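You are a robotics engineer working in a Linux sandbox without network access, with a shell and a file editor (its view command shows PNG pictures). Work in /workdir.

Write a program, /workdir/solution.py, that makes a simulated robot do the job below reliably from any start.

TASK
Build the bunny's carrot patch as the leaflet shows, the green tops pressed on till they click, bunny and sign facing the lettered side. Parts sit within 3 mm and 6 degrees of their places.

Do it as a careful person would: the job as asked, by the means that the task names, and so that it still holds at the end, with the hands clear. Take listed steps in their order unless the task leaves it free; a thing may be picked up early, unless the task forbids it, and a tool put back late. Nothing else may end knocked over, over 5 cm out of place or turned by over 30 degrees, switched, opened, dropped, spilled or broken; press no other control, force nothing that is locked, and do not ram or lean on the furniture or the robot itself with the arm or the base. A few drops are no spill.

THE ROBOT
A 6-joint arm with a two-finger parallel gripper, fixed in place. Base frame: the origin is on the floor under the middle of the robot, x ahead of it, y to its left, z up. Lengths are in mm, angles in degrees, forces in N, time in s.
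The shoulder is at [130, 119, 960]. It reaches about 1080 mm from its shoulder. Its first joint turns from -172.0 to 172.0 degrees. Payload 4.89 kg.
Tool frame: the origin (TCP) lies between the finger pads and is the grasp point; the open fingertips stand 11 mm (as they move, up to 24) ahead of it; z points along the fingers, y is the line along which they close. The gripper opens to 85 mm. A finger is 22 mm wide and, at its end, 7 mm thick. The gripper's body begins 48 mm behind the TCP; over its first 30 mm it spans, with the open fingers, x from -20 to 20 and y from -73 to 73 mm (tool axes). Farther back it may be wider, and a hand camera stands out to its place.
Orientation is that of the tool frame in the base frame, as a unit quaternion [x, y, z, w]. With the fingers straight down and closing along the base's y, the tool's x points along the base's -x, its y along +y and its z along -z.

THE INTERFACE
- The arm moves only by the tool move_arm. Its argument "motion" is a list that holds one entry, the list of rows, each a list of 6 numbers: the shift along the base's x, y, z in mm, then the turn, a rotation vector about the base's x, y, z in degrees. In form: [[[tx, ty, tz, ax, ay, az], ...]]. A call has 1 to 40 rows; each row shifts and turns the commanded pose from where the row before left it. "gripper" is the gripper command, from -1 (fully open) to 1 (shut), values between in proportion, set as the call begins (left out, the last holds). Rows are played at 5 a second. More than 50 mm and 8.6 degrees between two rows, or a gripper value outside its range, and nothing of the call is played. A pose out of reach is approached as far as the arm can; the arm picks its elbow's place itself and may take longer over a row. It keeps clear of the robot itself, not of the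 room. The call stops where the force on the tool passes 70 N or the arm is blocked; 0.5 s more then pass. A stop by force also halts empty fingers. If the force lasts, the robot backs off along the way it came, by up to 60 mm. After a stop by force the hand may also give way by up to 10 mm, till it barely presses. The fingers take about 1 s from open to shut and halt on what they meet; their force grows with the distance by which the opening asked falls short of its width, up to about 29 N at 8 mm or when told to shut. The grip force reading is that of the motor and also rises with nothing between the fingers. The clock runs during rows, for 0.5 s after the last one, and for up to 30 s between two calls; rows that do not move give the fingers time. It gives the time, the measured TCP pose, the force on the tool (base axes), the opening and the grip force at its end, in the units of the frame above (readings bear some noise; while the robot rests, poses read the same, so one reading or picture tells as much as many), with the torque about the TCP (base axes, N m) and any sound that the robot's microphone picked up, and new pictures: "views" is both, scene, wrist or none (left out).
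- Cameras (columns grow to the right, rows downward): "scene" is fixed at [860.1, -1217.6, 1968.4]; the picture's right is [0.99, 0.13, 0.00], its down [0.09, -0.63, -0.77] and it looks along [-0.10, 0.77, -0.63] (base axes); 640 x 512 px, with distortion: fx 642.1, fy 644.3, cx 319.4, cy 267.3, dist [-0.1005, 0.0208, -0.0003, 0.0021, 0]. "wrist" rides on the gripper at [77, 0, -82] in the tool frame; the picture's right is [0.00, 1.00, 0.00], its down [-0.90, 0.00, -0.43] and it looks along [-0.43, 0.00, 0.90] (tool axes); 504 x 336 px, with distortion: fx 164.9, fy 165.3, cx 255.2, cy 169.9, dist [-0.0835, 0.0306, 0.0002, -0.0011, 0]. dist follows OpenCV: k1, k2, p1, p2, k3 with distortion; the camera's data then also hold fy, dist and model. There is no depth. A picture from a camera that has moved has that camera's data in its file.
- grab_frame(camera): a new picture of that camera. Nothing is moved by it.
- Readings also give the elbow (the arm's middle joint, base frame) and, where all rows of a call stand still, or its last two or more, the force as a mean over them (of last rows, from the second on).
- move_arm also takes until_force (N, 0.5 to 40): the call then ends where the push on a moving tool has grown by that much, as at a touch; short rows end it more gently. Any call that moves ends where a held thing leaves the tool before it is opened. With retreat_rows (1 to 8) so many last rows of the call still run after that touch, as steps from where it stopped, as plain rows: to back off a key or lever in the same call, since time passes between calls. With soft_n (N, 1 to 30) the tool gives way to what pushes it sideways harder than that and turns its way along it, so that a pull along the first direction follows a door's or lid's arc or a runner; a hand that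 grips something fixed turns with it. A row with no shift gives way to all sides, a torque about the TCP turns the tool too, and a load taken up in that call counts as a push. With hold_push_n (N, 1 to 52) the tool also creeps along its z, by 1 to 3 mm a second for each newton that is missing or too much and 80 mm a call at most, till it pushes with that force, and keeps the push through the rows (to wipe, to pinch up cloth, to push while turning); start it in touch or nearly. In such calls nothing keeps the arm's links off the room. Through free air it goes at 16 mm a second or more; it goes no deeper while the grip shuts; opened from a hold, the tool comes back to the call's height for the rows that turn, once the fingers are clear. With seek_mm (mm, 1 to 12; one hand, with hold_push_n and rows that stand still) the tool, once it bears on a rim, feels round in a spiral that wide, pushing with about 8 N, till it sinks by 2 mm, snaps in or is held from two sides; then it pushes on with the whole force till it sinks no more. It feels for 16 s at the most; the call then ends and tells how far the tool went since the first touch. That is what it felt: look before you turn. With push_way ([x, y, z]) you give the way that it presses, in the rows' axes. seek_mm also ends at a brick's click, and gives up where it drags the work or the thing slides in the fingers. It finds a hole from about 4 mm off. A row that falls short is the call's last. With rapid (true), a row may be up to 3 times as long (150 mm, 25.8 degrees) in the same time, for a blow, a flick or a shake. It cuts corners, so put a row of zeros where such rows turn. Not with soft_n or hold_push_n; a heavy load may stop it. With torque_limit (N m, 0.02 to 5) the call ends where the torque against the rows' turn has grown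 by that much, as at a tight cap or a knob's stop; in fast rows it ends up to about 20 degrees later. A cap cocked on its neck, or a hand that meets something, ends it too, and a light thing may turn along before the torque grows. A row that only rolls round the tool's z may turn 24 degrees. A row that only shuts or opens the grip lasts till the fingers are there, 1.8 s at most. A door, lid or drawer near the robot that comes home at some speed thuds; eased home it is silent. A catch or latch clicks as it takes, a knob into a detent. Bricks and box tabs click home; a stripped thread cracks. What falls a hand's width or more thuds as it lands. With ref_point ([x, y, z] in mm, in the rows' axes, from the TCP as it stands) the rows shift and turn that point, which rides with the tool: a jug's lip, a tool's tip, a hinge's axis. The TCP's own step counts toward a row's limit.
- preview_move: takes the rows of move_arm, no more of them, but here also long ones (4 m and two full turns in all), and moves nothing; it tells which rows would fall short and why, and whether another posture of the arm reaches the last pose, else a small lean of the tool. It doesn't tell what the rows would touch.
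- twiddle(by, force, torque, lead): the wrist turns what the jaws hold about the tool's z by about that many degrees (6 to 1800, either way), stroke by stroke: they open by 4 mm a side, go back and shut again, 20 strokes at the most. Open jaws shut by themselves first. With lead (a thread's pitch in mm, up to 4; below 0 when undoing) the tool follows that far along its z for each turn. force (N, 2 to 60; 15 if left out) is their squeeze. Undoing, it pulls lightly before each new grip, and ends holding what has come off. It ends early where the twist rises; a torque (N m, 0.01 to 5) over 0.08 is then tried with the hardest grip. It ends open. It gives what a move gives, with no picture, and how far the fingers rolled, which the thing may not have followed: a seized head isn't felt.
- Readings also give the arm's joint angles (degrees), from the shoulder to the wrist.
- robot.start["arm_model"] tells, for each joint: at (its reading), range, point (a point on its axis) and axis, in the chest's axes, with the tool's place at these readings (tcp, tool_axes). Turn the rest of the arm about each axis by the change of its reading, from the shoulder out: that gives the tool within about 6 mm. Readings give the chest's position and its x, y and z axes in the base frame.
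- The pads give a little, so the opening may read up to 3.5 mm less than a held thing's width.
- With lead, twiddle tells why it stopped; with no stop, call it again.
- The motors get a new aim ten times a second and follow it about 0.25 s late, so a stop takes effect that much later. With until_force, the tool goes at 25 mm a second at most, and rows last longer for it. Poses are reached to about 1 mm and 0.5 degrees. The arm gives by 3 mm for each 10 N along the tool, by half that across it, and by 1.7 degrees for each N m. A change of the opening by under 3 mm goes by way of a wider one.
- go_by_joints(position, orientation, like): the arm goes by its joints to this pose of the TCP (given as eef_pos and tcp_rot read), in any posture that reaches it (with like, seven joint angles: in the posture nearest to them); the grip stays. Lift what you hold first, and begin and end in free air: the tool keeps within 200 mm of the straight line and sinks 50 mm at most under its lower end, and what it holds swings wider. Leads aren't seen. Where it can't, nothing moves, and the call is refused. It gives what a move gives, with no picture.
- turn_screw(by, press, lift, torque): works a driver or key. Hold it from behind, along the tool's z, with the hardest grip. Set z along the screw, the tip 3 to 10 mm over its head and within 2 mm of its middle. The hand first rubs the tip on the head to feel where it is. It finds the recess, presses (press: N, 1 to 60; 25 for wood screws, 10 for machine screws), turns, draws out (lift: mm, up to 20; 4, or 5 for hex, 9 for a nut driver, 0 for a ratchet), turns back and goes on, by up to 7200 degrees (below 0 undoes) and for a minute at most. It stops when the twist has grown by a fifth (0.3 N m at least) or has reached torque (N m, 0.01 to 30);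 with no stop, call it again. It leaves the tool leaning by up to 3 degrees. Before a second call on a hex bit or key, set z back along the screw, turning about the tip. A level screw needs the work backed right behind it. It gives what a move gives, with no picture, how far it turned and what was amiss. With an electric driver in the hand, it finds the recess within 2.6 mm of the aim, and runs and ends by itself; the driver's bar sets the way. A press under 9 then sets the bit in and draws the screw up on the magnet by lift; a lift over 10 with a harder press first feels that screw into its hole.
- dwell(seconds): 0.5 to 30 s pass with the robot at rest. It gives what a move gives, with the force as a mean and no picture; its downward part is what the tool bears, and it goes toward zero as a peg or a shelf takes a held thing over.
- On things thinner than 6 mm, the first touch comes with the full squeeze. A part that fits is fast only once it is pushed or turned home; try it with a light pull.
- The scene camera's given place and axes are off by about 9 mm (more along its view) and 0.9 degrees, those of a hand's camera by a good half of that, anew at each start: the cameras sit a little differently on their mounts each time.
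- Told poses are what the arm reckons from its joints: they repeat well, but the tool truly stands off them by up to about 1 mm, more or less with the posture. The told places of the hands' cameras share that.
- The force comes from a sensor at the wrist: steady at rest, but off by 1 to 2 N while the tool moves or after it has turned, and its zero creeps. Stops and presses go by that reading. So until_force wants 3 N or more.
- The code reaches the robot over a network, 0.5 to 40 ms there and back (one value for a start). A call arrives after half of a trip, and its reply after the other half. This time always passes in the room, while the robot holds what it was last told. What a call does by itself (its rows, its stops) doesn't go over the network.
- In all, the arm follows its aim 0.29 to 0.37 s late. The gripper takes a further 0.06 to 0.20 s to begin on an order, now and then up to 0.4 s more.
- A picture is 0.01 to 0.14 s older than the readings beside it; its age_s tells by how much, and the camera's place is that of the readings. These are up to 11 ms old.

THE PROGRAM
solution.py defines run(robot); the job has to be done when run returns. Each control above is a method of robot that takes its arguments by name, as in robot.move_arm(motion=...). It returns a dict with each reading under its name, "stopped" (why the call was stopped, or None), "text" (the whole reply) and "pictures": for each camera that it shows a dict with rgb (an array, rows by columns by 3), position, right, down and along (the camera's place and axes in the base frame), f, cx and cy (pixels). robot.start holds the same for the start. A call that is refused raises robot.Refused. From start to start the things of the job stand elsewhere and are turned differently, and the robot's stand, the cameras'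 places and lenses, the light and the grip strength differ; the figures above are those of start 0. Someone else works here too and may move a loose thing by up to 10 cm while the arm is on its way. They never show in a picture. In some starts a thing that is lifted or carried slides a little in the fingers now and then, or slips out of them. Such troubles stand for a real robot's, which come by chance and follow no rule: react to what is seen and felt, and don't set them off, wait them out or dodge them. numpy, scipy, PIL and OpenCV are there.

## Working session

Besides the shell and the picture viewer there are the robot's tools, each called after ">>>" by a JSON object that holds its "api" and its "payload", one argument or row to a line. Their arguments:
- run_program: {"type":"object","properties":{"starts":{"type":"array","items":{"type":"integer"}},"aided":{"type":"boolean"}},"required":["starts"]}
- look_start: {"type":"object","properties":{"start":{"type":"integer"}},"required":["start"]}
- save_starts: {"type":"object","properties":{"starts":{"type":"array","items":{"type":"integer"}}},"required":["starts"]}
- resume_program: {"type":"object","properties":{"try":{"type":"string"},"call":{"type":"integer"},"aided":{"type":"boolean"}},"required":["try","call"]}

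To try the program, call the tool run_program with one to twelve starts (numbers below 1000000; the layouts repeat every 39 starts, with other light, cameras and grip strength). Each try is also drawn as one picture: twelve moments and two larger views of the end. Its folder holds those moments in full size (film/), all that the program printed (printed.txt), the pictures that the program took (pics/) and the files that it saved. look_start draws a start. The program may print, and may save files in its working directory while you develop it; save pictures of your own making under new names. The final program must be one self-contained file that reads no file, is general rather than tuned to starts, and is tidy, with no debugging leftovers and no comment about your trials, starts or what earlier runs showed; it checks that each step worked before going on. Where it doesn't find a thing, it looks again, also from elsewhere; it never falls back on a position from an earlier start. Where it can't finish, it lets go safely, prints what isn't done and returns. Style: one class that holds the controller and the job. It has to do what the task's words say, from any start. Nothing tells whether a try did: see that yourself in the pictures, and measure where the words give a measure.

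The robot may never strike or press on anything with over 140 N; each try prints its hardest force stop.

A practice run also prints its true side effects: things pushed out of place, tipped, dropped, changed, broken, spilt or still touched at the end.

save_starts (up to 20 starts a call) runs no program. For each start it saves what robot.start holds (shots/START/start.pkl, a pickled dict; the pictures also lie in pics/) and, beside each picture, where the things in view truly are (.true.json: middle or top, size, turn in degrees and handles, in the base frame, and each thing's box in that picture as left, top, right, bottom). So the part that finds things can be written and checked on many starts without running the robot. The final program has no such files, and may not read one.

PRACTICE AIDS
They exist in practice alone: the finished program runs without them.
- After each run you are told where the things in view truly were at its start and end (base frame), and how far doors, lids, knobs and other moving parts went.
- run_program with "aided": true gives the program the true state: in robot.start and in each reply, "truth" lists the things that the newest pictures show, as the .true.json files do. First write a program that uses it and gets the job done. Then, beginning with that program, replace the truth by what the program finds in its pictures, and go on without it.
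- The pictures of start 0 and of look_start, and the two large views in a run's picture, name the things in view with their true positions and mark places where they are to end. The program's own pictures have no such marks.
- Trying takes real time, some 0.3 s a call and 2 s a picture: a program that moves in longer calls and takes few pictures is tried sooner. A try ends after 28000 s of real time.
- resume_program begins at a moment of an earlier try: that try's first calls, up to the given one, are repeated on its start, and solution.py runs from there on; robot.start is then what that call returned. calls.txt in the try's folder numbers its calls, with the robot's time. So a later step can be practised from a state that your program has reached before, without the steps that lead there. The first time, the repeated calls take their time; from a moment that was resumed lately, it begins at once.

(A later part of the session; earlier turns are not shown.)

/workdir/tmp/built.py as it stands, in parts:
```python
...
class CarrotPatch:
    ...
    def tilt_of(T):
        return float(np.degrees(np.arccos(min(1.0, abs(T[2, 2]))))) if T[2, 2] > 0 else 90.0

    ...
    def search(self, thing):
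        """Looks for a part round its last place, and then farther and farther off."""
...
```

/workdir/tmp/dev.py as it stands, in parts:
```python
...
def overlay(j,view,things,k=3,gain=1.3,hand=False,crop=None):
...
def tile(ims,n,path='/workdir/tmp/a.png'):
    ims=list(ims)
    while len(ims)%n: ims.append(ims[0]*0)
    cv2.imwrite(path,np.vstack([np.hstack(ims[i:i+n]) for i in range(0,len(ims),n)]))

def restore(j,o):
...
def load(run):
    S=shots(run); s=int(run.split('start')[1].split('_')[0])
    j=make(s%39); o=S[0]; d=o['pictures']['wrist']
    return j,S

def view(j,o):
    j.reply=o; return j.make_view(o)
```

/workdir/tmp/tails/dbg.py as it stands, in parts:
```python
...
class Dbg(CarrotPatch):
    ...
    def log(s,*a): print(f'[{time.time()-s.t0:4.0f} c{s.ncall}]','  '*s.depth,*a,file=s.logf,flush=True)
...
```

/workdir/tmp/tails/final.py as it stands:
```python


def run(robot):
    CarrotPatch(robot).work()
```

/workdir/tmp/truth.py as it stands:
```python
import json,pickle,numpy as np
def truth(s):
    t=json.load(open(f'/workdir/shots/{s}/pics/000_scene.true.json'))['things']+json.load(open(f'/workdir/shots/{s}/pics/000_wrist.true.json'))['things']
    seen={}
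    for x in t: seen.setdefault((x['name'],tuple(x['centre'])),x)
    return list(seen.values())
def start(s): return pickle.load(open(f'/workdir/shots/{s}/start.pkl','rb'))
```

```bash
cd /workdir/tmp; cat > t48.py <<'E'
import re,glob,sys
rows=[]
for f in sorted(glob.glob('/workdir/runs/020_*/log.txt')):
    last=None
    for l in open(f):
        m=re.search(r'c\d+\]\s*= (0\.\d+)$',l)
        if m: last=float(m[1])
        m=re.search(r'c(\d+)\]\s*FOUND (\w+ ?(?:fence)?) ?(\w+) .* vs \[(.*)\] yaw.*tilt ([\d.]+)/(\d+)',l)
        if m:
            e=max(abs(float(x)) for x in m[4].split()); dt=abs(float(m[5])-int(m[6]))
            rows.append((last,m[2].strip(),round(e,1),round(dt),f.split('/')[-2][4:],m[1]))
rows.sort()
print(len(rows)); print('BAD',[r for r in rows if r[2]>3 or r[3]>5]); print('GOOD',[(r[0],r[1][:2]) for r in rows if not(r[2]>3 or r[3]>5)][:25])
E
python3 t48.py; cat ov3.py
```

```text
93
BAD [(0.3, 'carrot', 19.1, 50, 'start140', '223'), (0.31, 'carrot', 22.2, 57, 'start140', '428'), (0.32, 'carrot', 24.1, 62, 'start140', '310'), (0.33, 'bunny', 9.8, 0, 'start38', '503'), (0.33, 'carrot', 22.3, 57, 'start140', '464'), (0.34, 'carrot', 6.8, 10, 'start140', '505'), (0.34, 'carrot', 17.9, 50, 'start140', '409'), (0.34, 'carrot', 22.0, 57, 'start140', '447'), (0.35, 'carrot', 13.1, 28, 'start26', '238'), (0.36, 'carrot', 19.2, 52, 'start140', '546'), (0.36, 'top', 15.3, 37, 'start33', '315'), (0.38, 'bunny', 9.6, 1, 'start38', '528'), (0.38, 'carrot', 633.6, 72, 'start13', '371'), (0.4, 'carrot', 803.4, 108, 'start62', '499'), (0.45, 'top', 6.4, 20, 'start38', '711'), (0.5, 'long fence', 4.9, 179, 'start3', '52'), (0.53, 'short fence', 2.0, 6, 'start19', '105'), (0.54, 'long fence', 2.4, 8, 'start8', '71'), (0.62, 'long fence', 2.2, 8, 'start26', '50')]
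GOOD [(0.36, 'ca'), (0.37, 'ca'), (0.37, 'to'), (0.38, 'to'), (0.39, 'ca'), (0.39, 'to'), (0.4, 'lo'), (0.41, 'ca'), (0.41, 'to'), (0.41, 'to'), (0.42, 'ca'), (0.43, 'ca'), (0.44, 'ca'), (0.47, 'ca'), (0.47, 'to'), (0.48, 'ca'), (0.48, 'sh'), (0.49, 'ca'), (0.49, 'sh'), (0.49, 'si'), (0.49, 'to'), (0.51, 'bu'), (0.51, 'ca'), (0.51, 'to'), (0.52, 'bu')]
from dev import *
# ov3.py run:shot:kind,kind ... : whole-picture overlay (state after that shot)
ims=[]; cache={}
for a in sys.argv[1:]:
    run,n,kinds=(a.split(':')+[''])[:3]; n=int(n)
    if run not in cache: cache[run]=load(run)
    j,S=cache[run]; restore(j,S[min(n+1,len(S)-1)]); v=view(j,S[n]); v.rgb=255*(v.rgb/255)**0.7
    ims.append(overlay(j,v,[t for t in j.things if any(k and k in t.kind for k in kinds.split(','))],k=2,gain=1.0))
tile(ims,min(len(ims),2))
```

```bash
cd /workdir/tmp; cat > t49.py <<'E'
from dev import *
KIND={'wooden carrot':'carrot','wooden bunny':'bunny','carrot top':'top','carrot sign':'sign','short picket fence':'short fence','long picket fence':'long fence'}
def found(run,first,n,kind):
    j,S=load(run); restore(j,S[first+n]); V=[view(j,o) for o in S[first:first+n]]
    t=max([t for t in j.things if t.kind==kind],key=lambda t:j.tilt_of(t.pose)); return j,S,V,t
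if __name__=='__main__':
    ims=[]
    for a in sys.argv[1:]:
        run,first,n,kind=a.split(':'); j,S,V,t=found(run,int(first),int(n),kind)
        print([x for x in S[int(first)+int(n)-1]['truth'] if KIND.get(x['name'])==kind and x['tilt']>5])
        for v in V[-4:]:
            v.rgb=255*(v.rgb/255)**0.7; ims.append(overlay(j,v,[t],k=5,gain=1,crop=(480,440)))
    tile(ims,4)
E
python3 t49.py 020_start140:82:7:carrot 020_start38:201:7:bunny 020_start33:114:7:top
```

```text
[{'name': 'wooden carrot', 'centre': [739.0, -705.0, 751.0], 'size': [27.0, 27.0, 82.0], 'yaw': 119.0, 'tilt': 85, 'foot_top_z': [732.0, 771.0]}]
[{'name': 'wooden bunny', 'centre': [687.0, -852.0, 747.0], 'size': [46.0, 14.0, 131.0], 'yaw': 110.0, 'tilt': 90, 'foot_top_z': [740.0, 755.0]}]
[{'name': 'carrot top', 'centre': [496.0, -385.0, 778.0], 'size': [22.0, 23.0, 47.0], 'yaw': -48.0, 'tilt': 86, 'foot_top_z': [761.0, 795.0]}]
```

View /workdir/tmp/a.png

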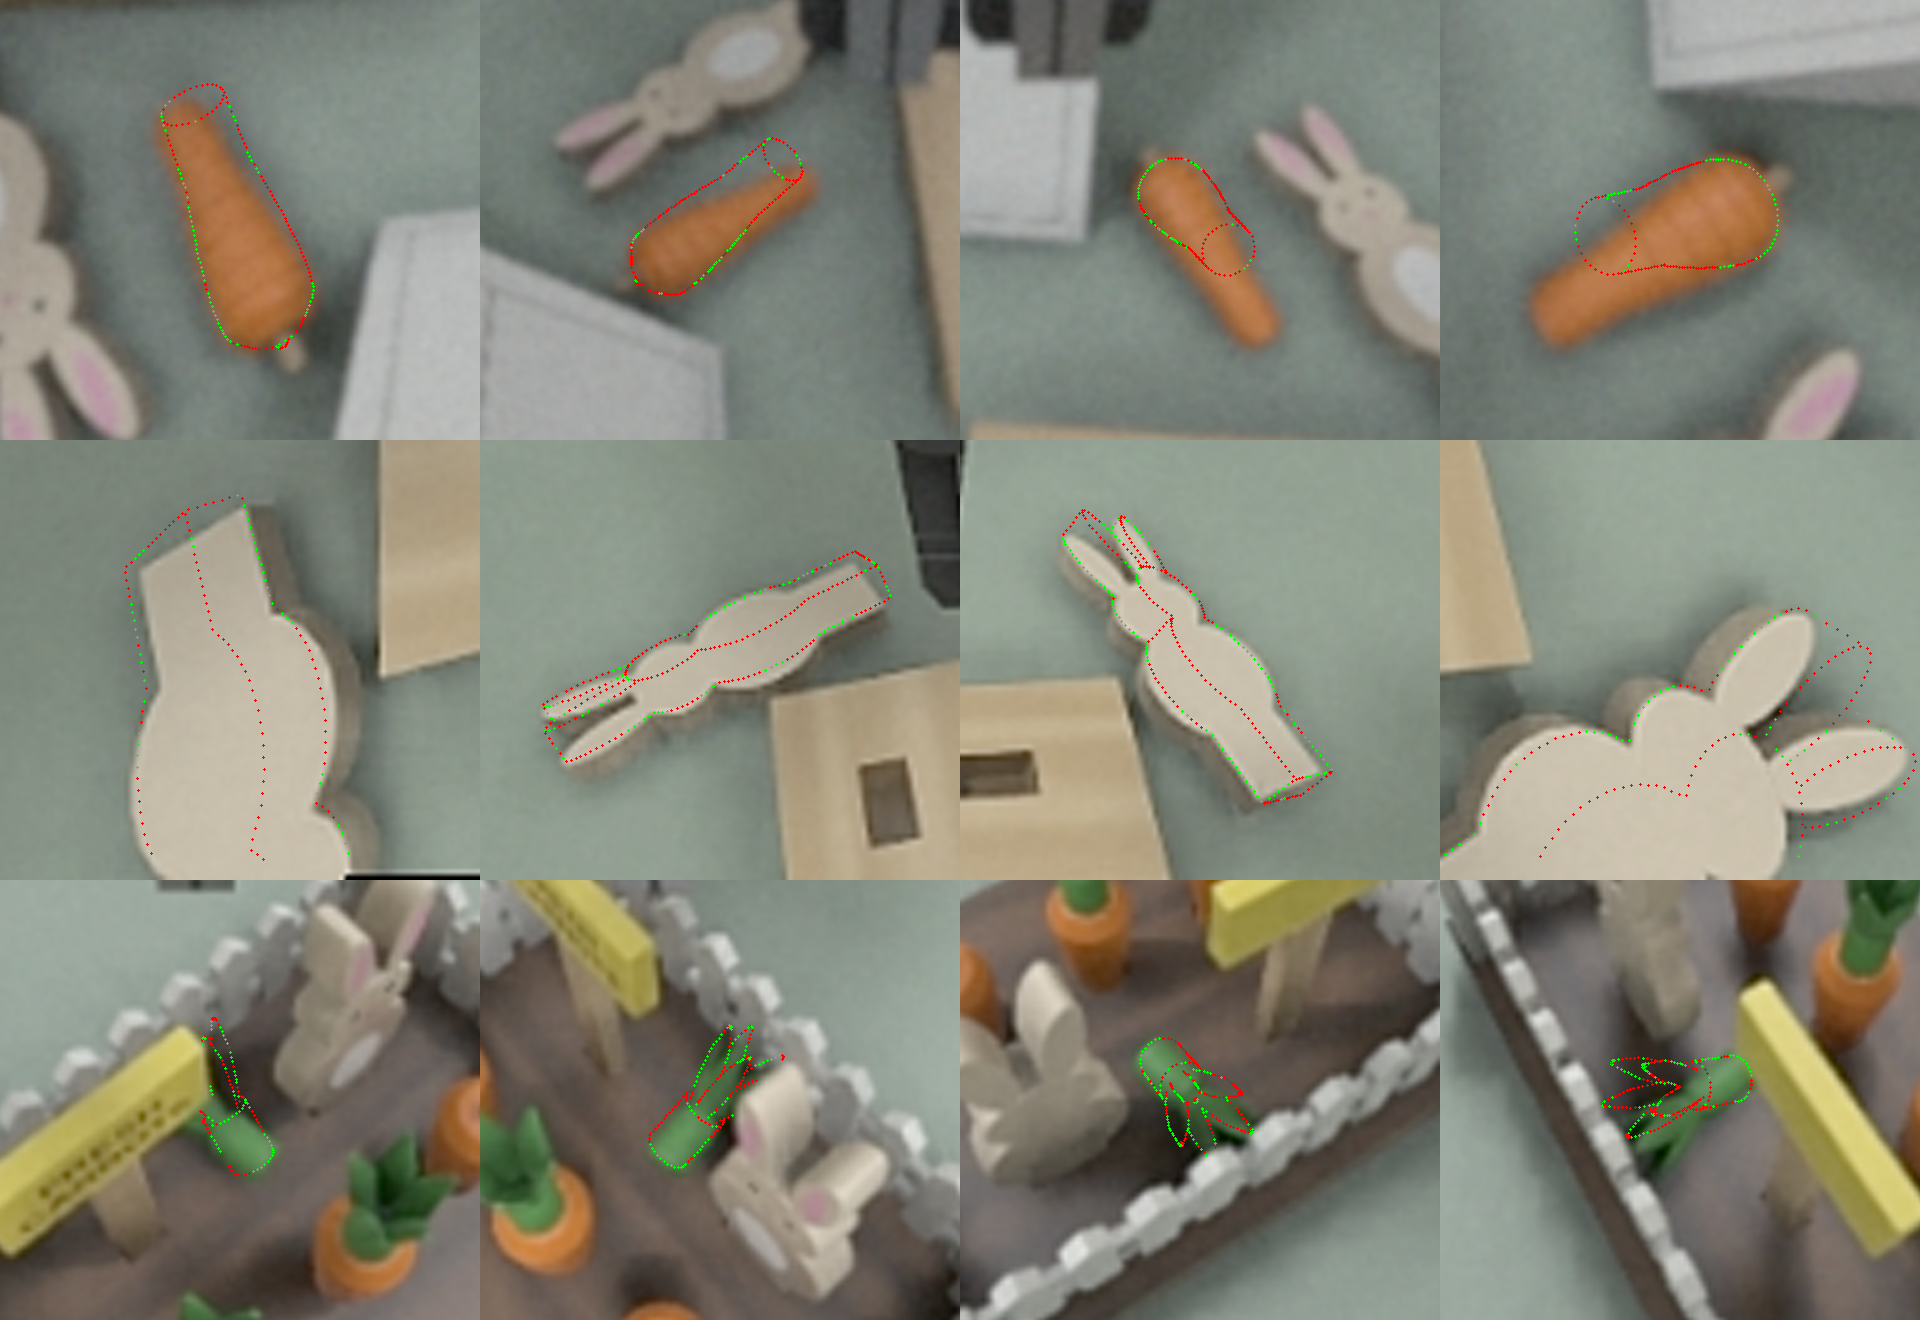

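```bash
cd /workdir; ls; wc -l src/*; cat tmp/mk.sh
```

```text
__pycache__
pics
runs
shots
solution.py
src
start0
tmp
    88 src/00_head.py
    18 src/05_init.py
   126 src/10_geom.py
   125 src/20_shapes.py
   244 src/30_fit.py
    98 src/35_search.py
   237 src/40_arm.py
   190 src/50_survey.py
   180 src/60_plan.py
   166 src/70_track.py
   199 src/75_lost.py
   136 src/80_handle.py
   137 src/85_free.py
   132 src/90_job.py
  2076 total
#!/bin/bash
# usage: mk.sh [tail]  -> builds solution.py (tail = dbg.py + tails/<tail>.py); without: the final program
cd /workdir; cat src/*.py > solution.py
if [ -n "$1" ]; then cat tmp/tails/dbg.py tmp/tails/$1.py >> solution.py; else cat tmp/tails/final.py >> solution.py; fi
python3 -m py_compile solution.py && wc -l solution.py
```

```bash
cd /workdir; cat src/00_head* src/05_init* src/10_geom* src/20_shapes*
```

```text
"""Builds the bunny's carrot patch in the order of the leaflet.

Lengths are in mm and angles in degrees. Each part has its origin in the middle of its foot, z up,
x along its width and its front towards -y. Poses are 4 x 4 matrices.
"""
import contextlib
import itertools

import cv2
import numpy as np
from scipy.optimize import least_squares
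from scipy.spatial import ConvexHull
from scipy.spatial.transform import Rotation

TABLE = 740.0
BED_TOP, POST_TOP, RACK_TOP, TRAY_TOP, HOLDER_FLOOR = 30.0, 86.0, 20.0, 24.0, 6.0
CARROT_HOLES = ((-50.0, -24.0), (0.0, -24.0), (50.0, -24.0))
SIGN_HOLE, BUNNY_HOLE = (-42.0, 26.0), (42.0, 26.0)
RACK_SLOTS = ((-75.0, 'short fence'), (-25.0, 'short fence'), (25.0, 'long fence'), (75.0, 'long fence'))
TRAY_PEGS = ((-62.0, -70.0), (0.0, -70.0), (62.0, -70.0))
TRAY_SIGN = (-45.0, 70.0)
LEAFLET_FACE = np.array([[1, 0, 0, 0], [0, 0.892, 0.452, -96.5], [0, -0.452, 0.892, 0], [0, 0, 0, 1]])
HOLE_DEPTH, CARROT_SHOULDER, PEG_LENGTH = 22.0, 73.0, 9.0
ROUND, HOLDERS = ('carrot', 'top'), ('bed', 'rack', 'tray')
LIGHT, DARK, PLAIN = (1, 1, 1), (-1, -1, -1), (0, 0, 0)

# The least turn about its upright after which a part looks the same.
SYMMETRY = {'long fence': 180, 'short fence': 180, 'sign': 360, 'bunny': 360, 'carrot': 15, 'top': 72}

# Where the pads may take a part from its top: x, z, the hand's yaws, the width there, and how much to shun it.
HOLDS = {'long fence': [(0, z, (0, 180), 6.0, cost) for z, cost in ((30, 0), (38, 5), (46, 14))] +
                       [(x, z, (0, 180), 6.0, cost) for z, cost in ((38, 14), (46, 24)) for x in (-69, 69)],
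         'short fence': [(0, z, (0, 180), 6.0, cost) for z, cost in ((30, 0), (38, 5), (46, 14))],
         'sign': [(0, z, (0, 180), 8.0, cost) for z, cost in ((95, 0), (114, 6))],
         'bunny': [(0, 88, (0, 180), 14.4, 0), (0, 85, (90, 270), 33.6, 6), (0, 116, (0, 180), 13.0, 14)],
         'carrot': [(0, z, range(0, 360, 15), 26.4, cost) for z, cost in ((46, 0), (56, 3))],
         'top': [(0, 21, range(18, 360, 36), 21.0, 0)]}
LEANS = (0, -8, 8, -16, 16, -24, 24, -32, 32, -40, 40, -48, 48, -56, 56, -64, 64)
SKEWS = (0, -15, 15, -25, 25)

# Where they may take a part that lies on its side: x, z, the width there, their dip below its middle, the cost.
SIDE_HOLDS = {'long fence': [(x, 26.1, 52.2, 2.1, abs(x) / 5) for x in (-9.8, 9.8, -29.5, 29.5, -49.2, 49.2)],
              'short fence': [(x, 26.1, 52.2, 2.1, abs(x) / 5) for x in (0, -18.2, 18.2, -36.4, 36.4)],
              'sign': [(0, 112, 58.0, 3.2, 0), (0, 75, 14.0, 3.2, 0), (0, 50, 14.0, 3.2, 8)],
              'bunny': [(0, 84, 33.6, 6.0, 0), (0, 50, 45.0, 6.0, 0), (0, 14, 27.6, 6.0, 12)],
              'carrot': [(0, 60, 26.4, 12.0, 0), (0, 42, 23.6, 10.3, 6)], 'top': [(0, 34, 21.0, 7.5, 0), (0, 10, 15.0, 6.5, 6)]}
SIDE_LEANS = (1, 20, 30, 38, 46, 54, 62, -20, -28)
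OFFSETS = ((0, 0), (0, 0), (1.2, 0), (-1.2, 0), (0, 1), (0, -1))
PAD_AHEAD, TAKING_PLAY, LEAVING_PLAY, LEAST_GAP, MOST_COST = 12.0, 15.0, 8.0, 2.0, 70.0

# Log of red and of blue over green, against the table's: middle and spread; then the range of log brightness.
COLOURS = {'table': (0.0, 0.0, 0.045, 0.045, -1.3, 0.6), 'walnut': (0.31, -0.05, 0.08, 0.08, -1.4, -0.35),
           'pine': (0.26, -0.15, 0.05, 0.06, -0.6, 0.6), 'beige': (0.19, -0.055, 0.045, 0.05, -1.1, 0.4),
           'white': (0.11, 0.075, 0.05, 0.05, -0.9, 0.9), 'orange': (0.75, -0.75, 0.22, 0.35, -1.6, 0.4),
           'yellow': (0.25, -0.95, 0.12, 0.3, -1.2, 0.5), 'leaf': (-0.32, -0.62, 0.2, 0.28, -1.8, 0.0)}

SHOULDER = np.array([60.0, 0.0, 960.0])
UPPER_ARM, FOREARM, OFFSET, WRIST, HAND, LINK_RADIUS = 425.0, 392.25, 134.0, 100.0, 242.0, 52.0
SPARE_REACH, LEAST_RADIUS = 5.0, 270.0
ROW_SHIFT, ROW_TURN = 42.0, 8.0
DEAD_BAND = np.array([0.7, 0.7, 0.7, 0.32, 0.32, 0.32])
MOUNT_SPREAD = np.array([6.0, 6.0, 6.0, 0.5, 0.5, 0.5])
ABOVE_PARTS, DRAW_BACK, SEATED, MOST_MOVES = 160.0, 42.0, 7.0, 14
DOWN = np.diag([-1.0, 1.0, -1.0, 1.0])


class Record:
    """A bundle of named values."""

    def __init__(self, **values):
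        self.__dict__.update(values)


class Trouble(Exception):
    """A step did not work."""


class Missing(Trouble):
    """A thing is not where it was."""

    def __init__(self, thing):
        super().__init__(f'the {thing.kind} is not where it was')
        self.thing = thing


class CarrotPatch:
    """The controller and the job."""

    def __init__(self, robot):
        self.robot = robot
        self.reply = robot.start
        self.random = np.random.default_rng(0)
        self.finger_cache = {}
        self.shapes = self.build_shapes()
        self.things = []
        self.held, self.clicked = None, False
        self.table = TABLE
        self.green = None
        self.bed = self.leaflet = self.rack = self.tray = None
        self.overview, self.excused, self.failed_poses = [], [], []
        self.command = self.tool()
        data, eye = robot.start['pictures']['wrist'], np.eye(4)
        eye[:3, :3] = Rotation.from_matrix(np.array([data['right'], data['down'], data['along']]).T).as_matrix()
        eye[:3, 3] = data['position']
        self.told_mount = np.linalg.inv(self.command) @ eye
        self.mount = self.told_mount.copy()
    # ------------------------------------------------------------------ poses and solids

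    @staticmethod
    def pose(x=0.0, y=0.0, z=0.0, yaw=0.0):
        c, s = np.cos(np.radians(yaw)), np.sin(np.radians(yaw))
        return np.array([[c, -s, 0, x], [s, c, 0, y], [0, 0, 1, z], [0, 0, 0, 1.0]])

    @staticmethod
    def twist(shift=(0, 0, 0), turn=(0, 0, 0)):
        T = np.eye(4)
        T[:3, :3] = Rotation.from_rotvec(np.array(turn, float), degrees=True).as_matrix()
        T[:3, 3] = shift
        return T

    @staticmethod
    def untwist(T):
        return np.r_[T[:3, 3], Rotation.from_matrix(T[:3, :3]).as_rotvec(degrees=True)]

    @staticmethod
    def apply(T, points):
        return np.asarray(points, float) @ T[:3, :3].T + T[:3, 3]

    @staticmethod
    def yaw_of(T):
        return float(np.degrees(np.arctan2(T[1, 0], T[0, 0])))

    @staticmethod
    def tilt_of(T):
        return float(np.degrees(np.arccos(min(1.0, abs(T[2, 2]))))) if T[2, 2] > 0 else 90.0

    @staticmethod
    def wrap(angle):
        return (angle + 180.0) % 360.0 - 180.0

    def box(self, x0, x1, y0, y1, z0, z1):
        return self.grid((x0, x1), (y0, y1), (z0, z1))

    @staticmethod
    def grid(xs, ys, zs):
        return np.array([[x, y, z] for x in xs for y in ys for z in zs], float)

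    @staticmethod
    def slab(outline, thickness):
        return np.array([[x, y, z] for x, z in outline for y in (-thickness / 2, thickness / 2)], float)

    @staticmethod
    def oval(x, z, rx, rz, lean=0.0, count=24):
        a, b = np.linspace(0, 2 * np.pi, count, endpoint=False), np.radians(lean)
        u, v = rx * np.cos(a), rz * np.sin(a)
        return np.c_[x + u * np.cos(b) + v * np.sin(b), z - u * np.sin(b) + v * np.cos(b)]

    @staticmethod
    def lathe(profile, count=32):
        turns = np.linspace(0, 2 * np.pi, count, endpoint=False)
        return np.array([[r * np.cos(a), r * np.sin(a), z] for r, z in profile for a in turns])

    @staticmethod
    def solid(points):
        """A convex body: its corners, bounding planes and bounding sphere."""
        hull = ConvexHull(points)
        corners = hull.points[hull.vertices]
        middle = (corners.min(0) + corners.max(0)) / 2
        outline = hull.points
        if len(corners) <= 16:
            outline = np.vstack([corners + part * (corner - corners) for corner in corners for part in (0, 0.25, 0.5)])
        return Record(hull=hull, corners=corners, outline=outline, planes=np.unique(hull.equations.round(6), axis=0),
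                      middle=middle, radius=np.linalg.norm(corners - middle, axis=1).max())

    def shape(self, bodies, marks=(), step=2.5, tints=()):
        """A union of convex bodies, with points along its edges and along flat marks on it.

        An edge row holds point, tangent, the normals of its two faces, and the colour direction in
        which the inner side differs from the outer one. A mark is (closed outline, normal, tint).
        """
        solids = [self.solid(points) for points in bodies]
        rows = []

        def along(a, b, first, second, colour, is_mark):
            length = np.linalg.norm(b - a)
            count = max(1, int(round(length / step)))
            for part in (np.arange(count) + 0.5) / count:
                rows.append(np.r_[a + part * (b - a), (b - a) / length, first, second, colour,
                                  length / count / step, is_mark])

        for body, tint in itertools.zip_longest(solids, tints, fillvalue=PLAIN):
            hull = body.hull
            for face, corners in enumerate(hull.simplices):
                for k, other in enumerate(hull.neighbors[face]):
                    first, second = hull.equations[face, :3], hull.equations[other, :3]
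                    if other > face and first @ second < 0.99999:
                        along(*hull.points[np.delete(corners, k)], first, second, tint, 0)
        edges = np.array(rows)
        first, second = edges[:, 6:9], edges[:, 9:12]
        buried = np.zeros(len(edges), bool)
        for a, b in ((first, second), (second, first)):
            probe = edges[:, :3] + 0.2 * a - 0.05 * b
            for body in solids:
                buried |= (probe @ body.planes[:, :3].T + body.planes[:, 3]).max(1) < 0
        rows = list(edges[~buried])
        for outline, normal, colour in marks:
            outline, normal = np.array(outline, float), np.array(normal, float)
            for a, b in zip(outline, np.roll(outline, -1, 0)):
                out = np.cross(b - a, normal)
                out *= np.sign(out @ (a - outline.mean(0))) / np.linalg.norm(out)
                along(a, b, normal, out, colour, 1)
        corners = np.vstack([body.corners for body in solids])
        return Record(solids=solids, edges=np.array(rows), low=corners.min(0), high=corners.max(0))

    def hidden(self, eye, points, solids):
        """Which of the points are screened from the eye by these solids (all in one frame)."""
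        rays = points - eye
        lengths = np.linalg.norm(rays, axis=1)
        rays = rays / lengths[:, None]
        result = np.zeros(len(points), bool)
        for body in solids:
            to = body.middle - eye
            near = np.flatnonzero(~result & (to @ to - np.clip(rays @ to, 0, None) ** 2 < body.radius ** 2))
            if len(near):
                rate = rays[near] @ body.planes[:, :3].T
                gap = -(body.planes[:, :3] @ eye + body.planes[:, 3] + 0.03)
                reach = gap / np.where(np.abs(rate) < 1e-9, 1e-9, rate)
                enter = np.where(rate < -1e-9, reach, 0.0).max(1)
                leave = np.minimum(np.where(rate > -1e-9, reach, 1e9).min(1), lengths[near] - 0.05)
                result[near] = enter < leave
        return result

    # ------------------------------------------------------------------ the kit and the hand

    def build_shapes(self):
        def ring(x, y, z, radius):
            return [(u, v, z) for u, v in self.oval(x, y, radius, radius, count=20)], (0, 0, 1), DARK

        def frame(x, y, z, length, width):
            corners = ((-1, -1), (1, -1), (1, 1), (-1, 1))
            return [(x + a * length / 2, y + b * width / 2, z) for a, b in corners], (0, 0, 1), DARK

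        bodies = [self.box(-113, 113, -79, 79, 0, BED_TOP)]
        for a in (-1, 1):
            for b in (-1, 1):
                for x0, x1, y0, y1 in ((96.1, 109.8, 62.1, 75.8), (90.1, 96.1, 69.8, 75.8),
                                       (103.8, 109.8, 56.1, 62.1), (90.1, 96.1, 56.1, 62.1)):
                    bodies.append(self.box(a * x0, a * x1, b * y0, b * y1, BED_TOP, POST_TOP))
        marks = [ring(x, y, BED_TOP, 9.4) for x, y in CARROT_HOLES]
        marks += [frame(*SIGN_HOLE, BED_TOP, 15.6, 9.6), frame(*BUNNY_HOLE, BED_TOP, 29.6, 15.6)]
        shapes = {'bed': self.shape(bodies, marks)}
        shapes['rack'] = self.shape([self.box(-107.5, 107.5, -95, 95, 0, RACK_TOP)], step=4)
        marks = [ring(x, 0, TRAY_TOP, 9.4) for x, _ in TRAY_PEGS] + [frame(45, 70, TRAY_TOP, 29.6, 15.6)]
        shapes['tray'] = self.shape([self.box(-95, 95, -105, 105, 0, TRAY_TOP)], marks, 3)
        for kind, length, count in (('long fence', 190, 10), ('short fence', 122, 7)):
            bodies = [self.box(6 - length / 2, length / 2 - 6, -1.9, 1.9, z, z + 8) for z in (9.1, 29.5)]
            for x in np.linspace(-0.5, 0.5, count) * (length - 12.9):
                picket = ((-6.45, 0), (6.45, 0), (6.45, 45.4), (0, 52.2), (-6.45, 45.4))
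                bodies.append(self.slab([(x + u, z) for u, z in picket], 5.7))
            shapes[kind] = self.shape(bodies, step=2)
        shapes['sign'] = self.shape([self.box(-7, 7, -4, 4, 0, 101), self.box(-29, 29, -4, 4, 100, 130)], step=2)
        bodies = [self.box(-13.8, 13.8, -7, 7, 0, 40), self.slab(self.oval(0, 50, 22.5, 25.6), 14),
                  self.slab(self.oval(0, 84.3, 16.8, 15.2), 14)]
        bodies += [self.slab(self.oval(9.5 * side, 112.2, 5.9, 19.1, 10.2 * side), 13) for side in (-1, 1)]
        shapes['bunny'] = self.shape(bodies, step=2)
        bodies = [self.lathe(((7.9, 0), (8.6, 22))),
                  self.lathe(((8.6, 22), (10.2, 32), (11.6, 42), (12.6, 52), (13.2, 61), (13, 67), (9.2, 73))),
                  self.lathe(((3, 72), (3, 79.5), (1.7, 82)), 16)]
        shapes['carrot'] = self.shape(bodies, step=1.5, tints=[(1, 0, -1)] * 2)
        leaf = self.lathe(((2.6, 0), (3.3, 11), (3.0, 22), (0.6, 31.5)), 10)
        bodies = [self.apply(self.pose(yaw=yaw) @ self.twist((1.9, 0, 17), (0, 17.6, 0)), leaf)
                  for yaw in range(0, 360, 72)]
        shapes['top'] = self.shape([self.lathe(((7.5, 0), (7.5, 19.7)))] + bodies, step=1.5, tints=[(-0.5, 1, -0.7)] * 6)
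        plan = self.apply(LEAFLET_FACE, ((53, 0, 15), (149, 0, 15), (149, 0, 85), (53, 0, 85)))
        shapes['leaflet'] = self.shape([self.apply(LEAFLET_FACE, self.box(-210, 210, 0.1, 1, 0, 297))],
                                       [(plan, -LEAFLET_FACE[:3, 1], DARK)], 6)
        shapes['leaflet'].solids.append(self.solid(self.box(-214, 214, -92, 100, 0, 3)))
        self.add_blocks(shapes)
        self.add_probes(shapes)
        return shapes

    def add_blocks(self, shapes):
        """Rough bodies to keep clear of: frame, half sizes and the radius of the upright edges."""
        def block(half_x, half_y, low, high, x=0.0, y=0.0, corner=0.0, frame=np.eye(4)):
            return frame @ self.pose(x, y, (low + high) / 2), np.array([half_x, half_y, (high - low) / 2]), corner

        for shape in shapes.values():
            shape.blocks = [block(shape.high[0], shape.high[1], 0, shape.high[2])]
        shapes['bed'].blocks = [block(113, 79, 0, BED_TOP)] + [block(10, 10, 0, POST_TOP, x, y)
                                                               for x in (-100, 100) for y in (-66, 66)]
        shapes['sign'].blocks = [block(7, 4, 0, 100), block(29, 4, 100, 130)]
        shapes['bunny'].blocks = [block(22.5, 7, 0, 66), block(17.5, 7, 66, 131)]
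        shapes['carrot'].blocks = [block(0, 0, 0, 73, corner=13.3), block(0, 0, 73, 82, corner=3)]
        shapes['top'].blocks = [block(0, 0, 0, 47, corner=11.5)]
        shapes['leaflet'].blocks = [block(212, 20, 0, 299, y=19, frame=LEAFLET_FACE), block(212, 97, 0, 12),
                                    block(212, 35, 0, 267, y=65), block(1500, 200, 0, 1500, y=300)]

    def add_probes(self, shapes):
        """Points that show a colour (weight above 0) or lie beside it (below 0), for the coarse search."""
        def border(half_x, half_y, z):
            parts = (-0.85, -0.3, 0.3, 0.85)
            return np.vstack([self.grid(np.multiply(parts, half_x), (-half_y, half_y), (z,)),
                              self.grid((-half_x, half_x), np.multiply(parts, half_y), (z,))])

        for kind, colour in (('bed', 'walnut'), ('rack', 'pine'), ('tray', 'pine')):
            x, y, z = np.minimum(shapes[kind].high, (200, 200, BED_TOP))
            shapes[kind].probes = [(colour, 1.0, np.vstack([[(0, 0, z)], border(x - 9, y - 9, z)])),
                                   (colour, -0.5, border(x + 12, y + 12, z)), ('table', 0.5, border(x + 14, y + 14, 0))]
        shapes['bed'].probes.append(('white', 0.3, self.grid((-103, 103), (-69, 69), (POST_TOP - 8,))))
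        for kind in ('long fence', 'short fence'):
            x = shapes[kind].high[0]
            shapes[kind].probes = [('white', 1.0, self.grid(np.array([0, -0.9, -0.45, 0.45, 0.9]) * x, (0,), (33, 13))),
                                   ('white', -0.5, np.vstack([self.grid((-x - 14, x + 14), (0,), (33, 13)),
                                                              self.grid((-0.6 * x, 0.6 * x), (0,), (-12, 64))]))]
        shapes['sign'].probes = [('yellow', 1.0, self.grid((0, -22, 22), (0,), (108, 122))),
                                 ('pine', 0.4, self.grid((0,), (0,), (25, 50, 75))),
                                 ('yellow', -0.5, self.grid((-38, 0, 38), (0,), (90, 140)))]
        inner = [(0, 0, 50), (0, 0, 8), (0, 0, 25), (-15, 0, 50), (15, 0, 50), (0, 0, 70), (-9, 0, 85), (9, 0, 85),
                 (-10, 0, 114), (10, 0, 114)]
        outer = np.vstack([self.grid((-32, 32), (0,), (20, 55, 100)), self.grid((0,), (-20, 20), (20, 55, 100))])
        shapes['bunny'].probes = [('beige', 1.0, np.array(inner, float)), ('beige', -0.4, outer)]
        shapes['carrot'].probes = [('orange', 1.0, self.grid((0,), (0,), (50, 8, 22, 36, 66))),
                                   ('orange', -0.4, self.lathe(((22, 25), (26, 60)), 6))]
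        for kind in ('bunny', 'carrot'):
            shapes[kind].probes.append(('table', 0.5, self.lathe(((30, 0), (55, 0)), 6)))
        shapes['top'].probes = [('leaf', 1.0, self.grid((0,), (0,), (18, 5, 28))),
                                ('leaf', -0.4, self.lathe(((20, 15),), 6))]
        paper = np.vstack([self.grid((-180, -25, 25, 180), (0,), (25, 65)), self.grid((-185, -85, 15, 120), (0,), (105, 245))])
        drawings = np.vstack([self.grid((-152, -51, 51, 152), (0,), (132, 213)),
                              self.grid((-120, -85, 75, 125), (0,), (45,))])
        ground = np.vstack([self.grid((-195, -100, 0, 100, 195), (-112,), (0,)), self.grid((-228, 228), (-85,), (0,))])
        plan = self.grid((101, 72, 130), (0,), (45, 32))
        shapes['leaflet'].probes = [(colour, share, self.apply(LEAFLET_FACE, points)) for colour, share, points in
                                    (('walnut', 0.7, plan), ('white', 1.0, paper), ('white', -1.0, drawings))]
        shapes['leaflet'].probes.append(('table', 0.7, ground))

    @staticmethod
    def finger_tip(width):
        """How far the fingertips stand ahead of the TCP at this opening."""
        return 24 - 57 + np.sqrt(57 ** 2 - (width / 2 - 5.5) ** 2)

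    def finger_solids(self, width):
        """The fingers, their links and the palm as the hand camera sees them, in the tool frame."""
        width = round(width)
        if width not in self.finger_cache:
            y, tip = width / 2, self.finger_tip(width)
            parts = ((11.5, ((y, tip), (y + 8, tip), (y + 15, tip - 12), (y + 15, tip - 38), (y, tip - 38))),
                     (19.5, ((y + 1, tip - 43), (y + 8, tip - 37), (y + 16, tip - 43), (22, -85), (6, -85))),
                     (14, ((y + 8, tip - 40), (y + 24, tip - 48), (y + 31, tip - 55), (73, -85), (60, -100),
                           (20, -85))))
            bodies = [self.box(-19, 19, -20, 20, -80, -49), self.lathe([(38, -72 - 4 * k) for k in range(16)], 24)]
            for side in (-1, 1):
                for half, outline in parts:
                    bodies.append([(x, side * u, z) for u, z in outline for x in (-half, half)])
            self.finger_cache[width] = [self.solid(np.array(body, float)) for body in bodies]
        return self.finger_cache[width]
```

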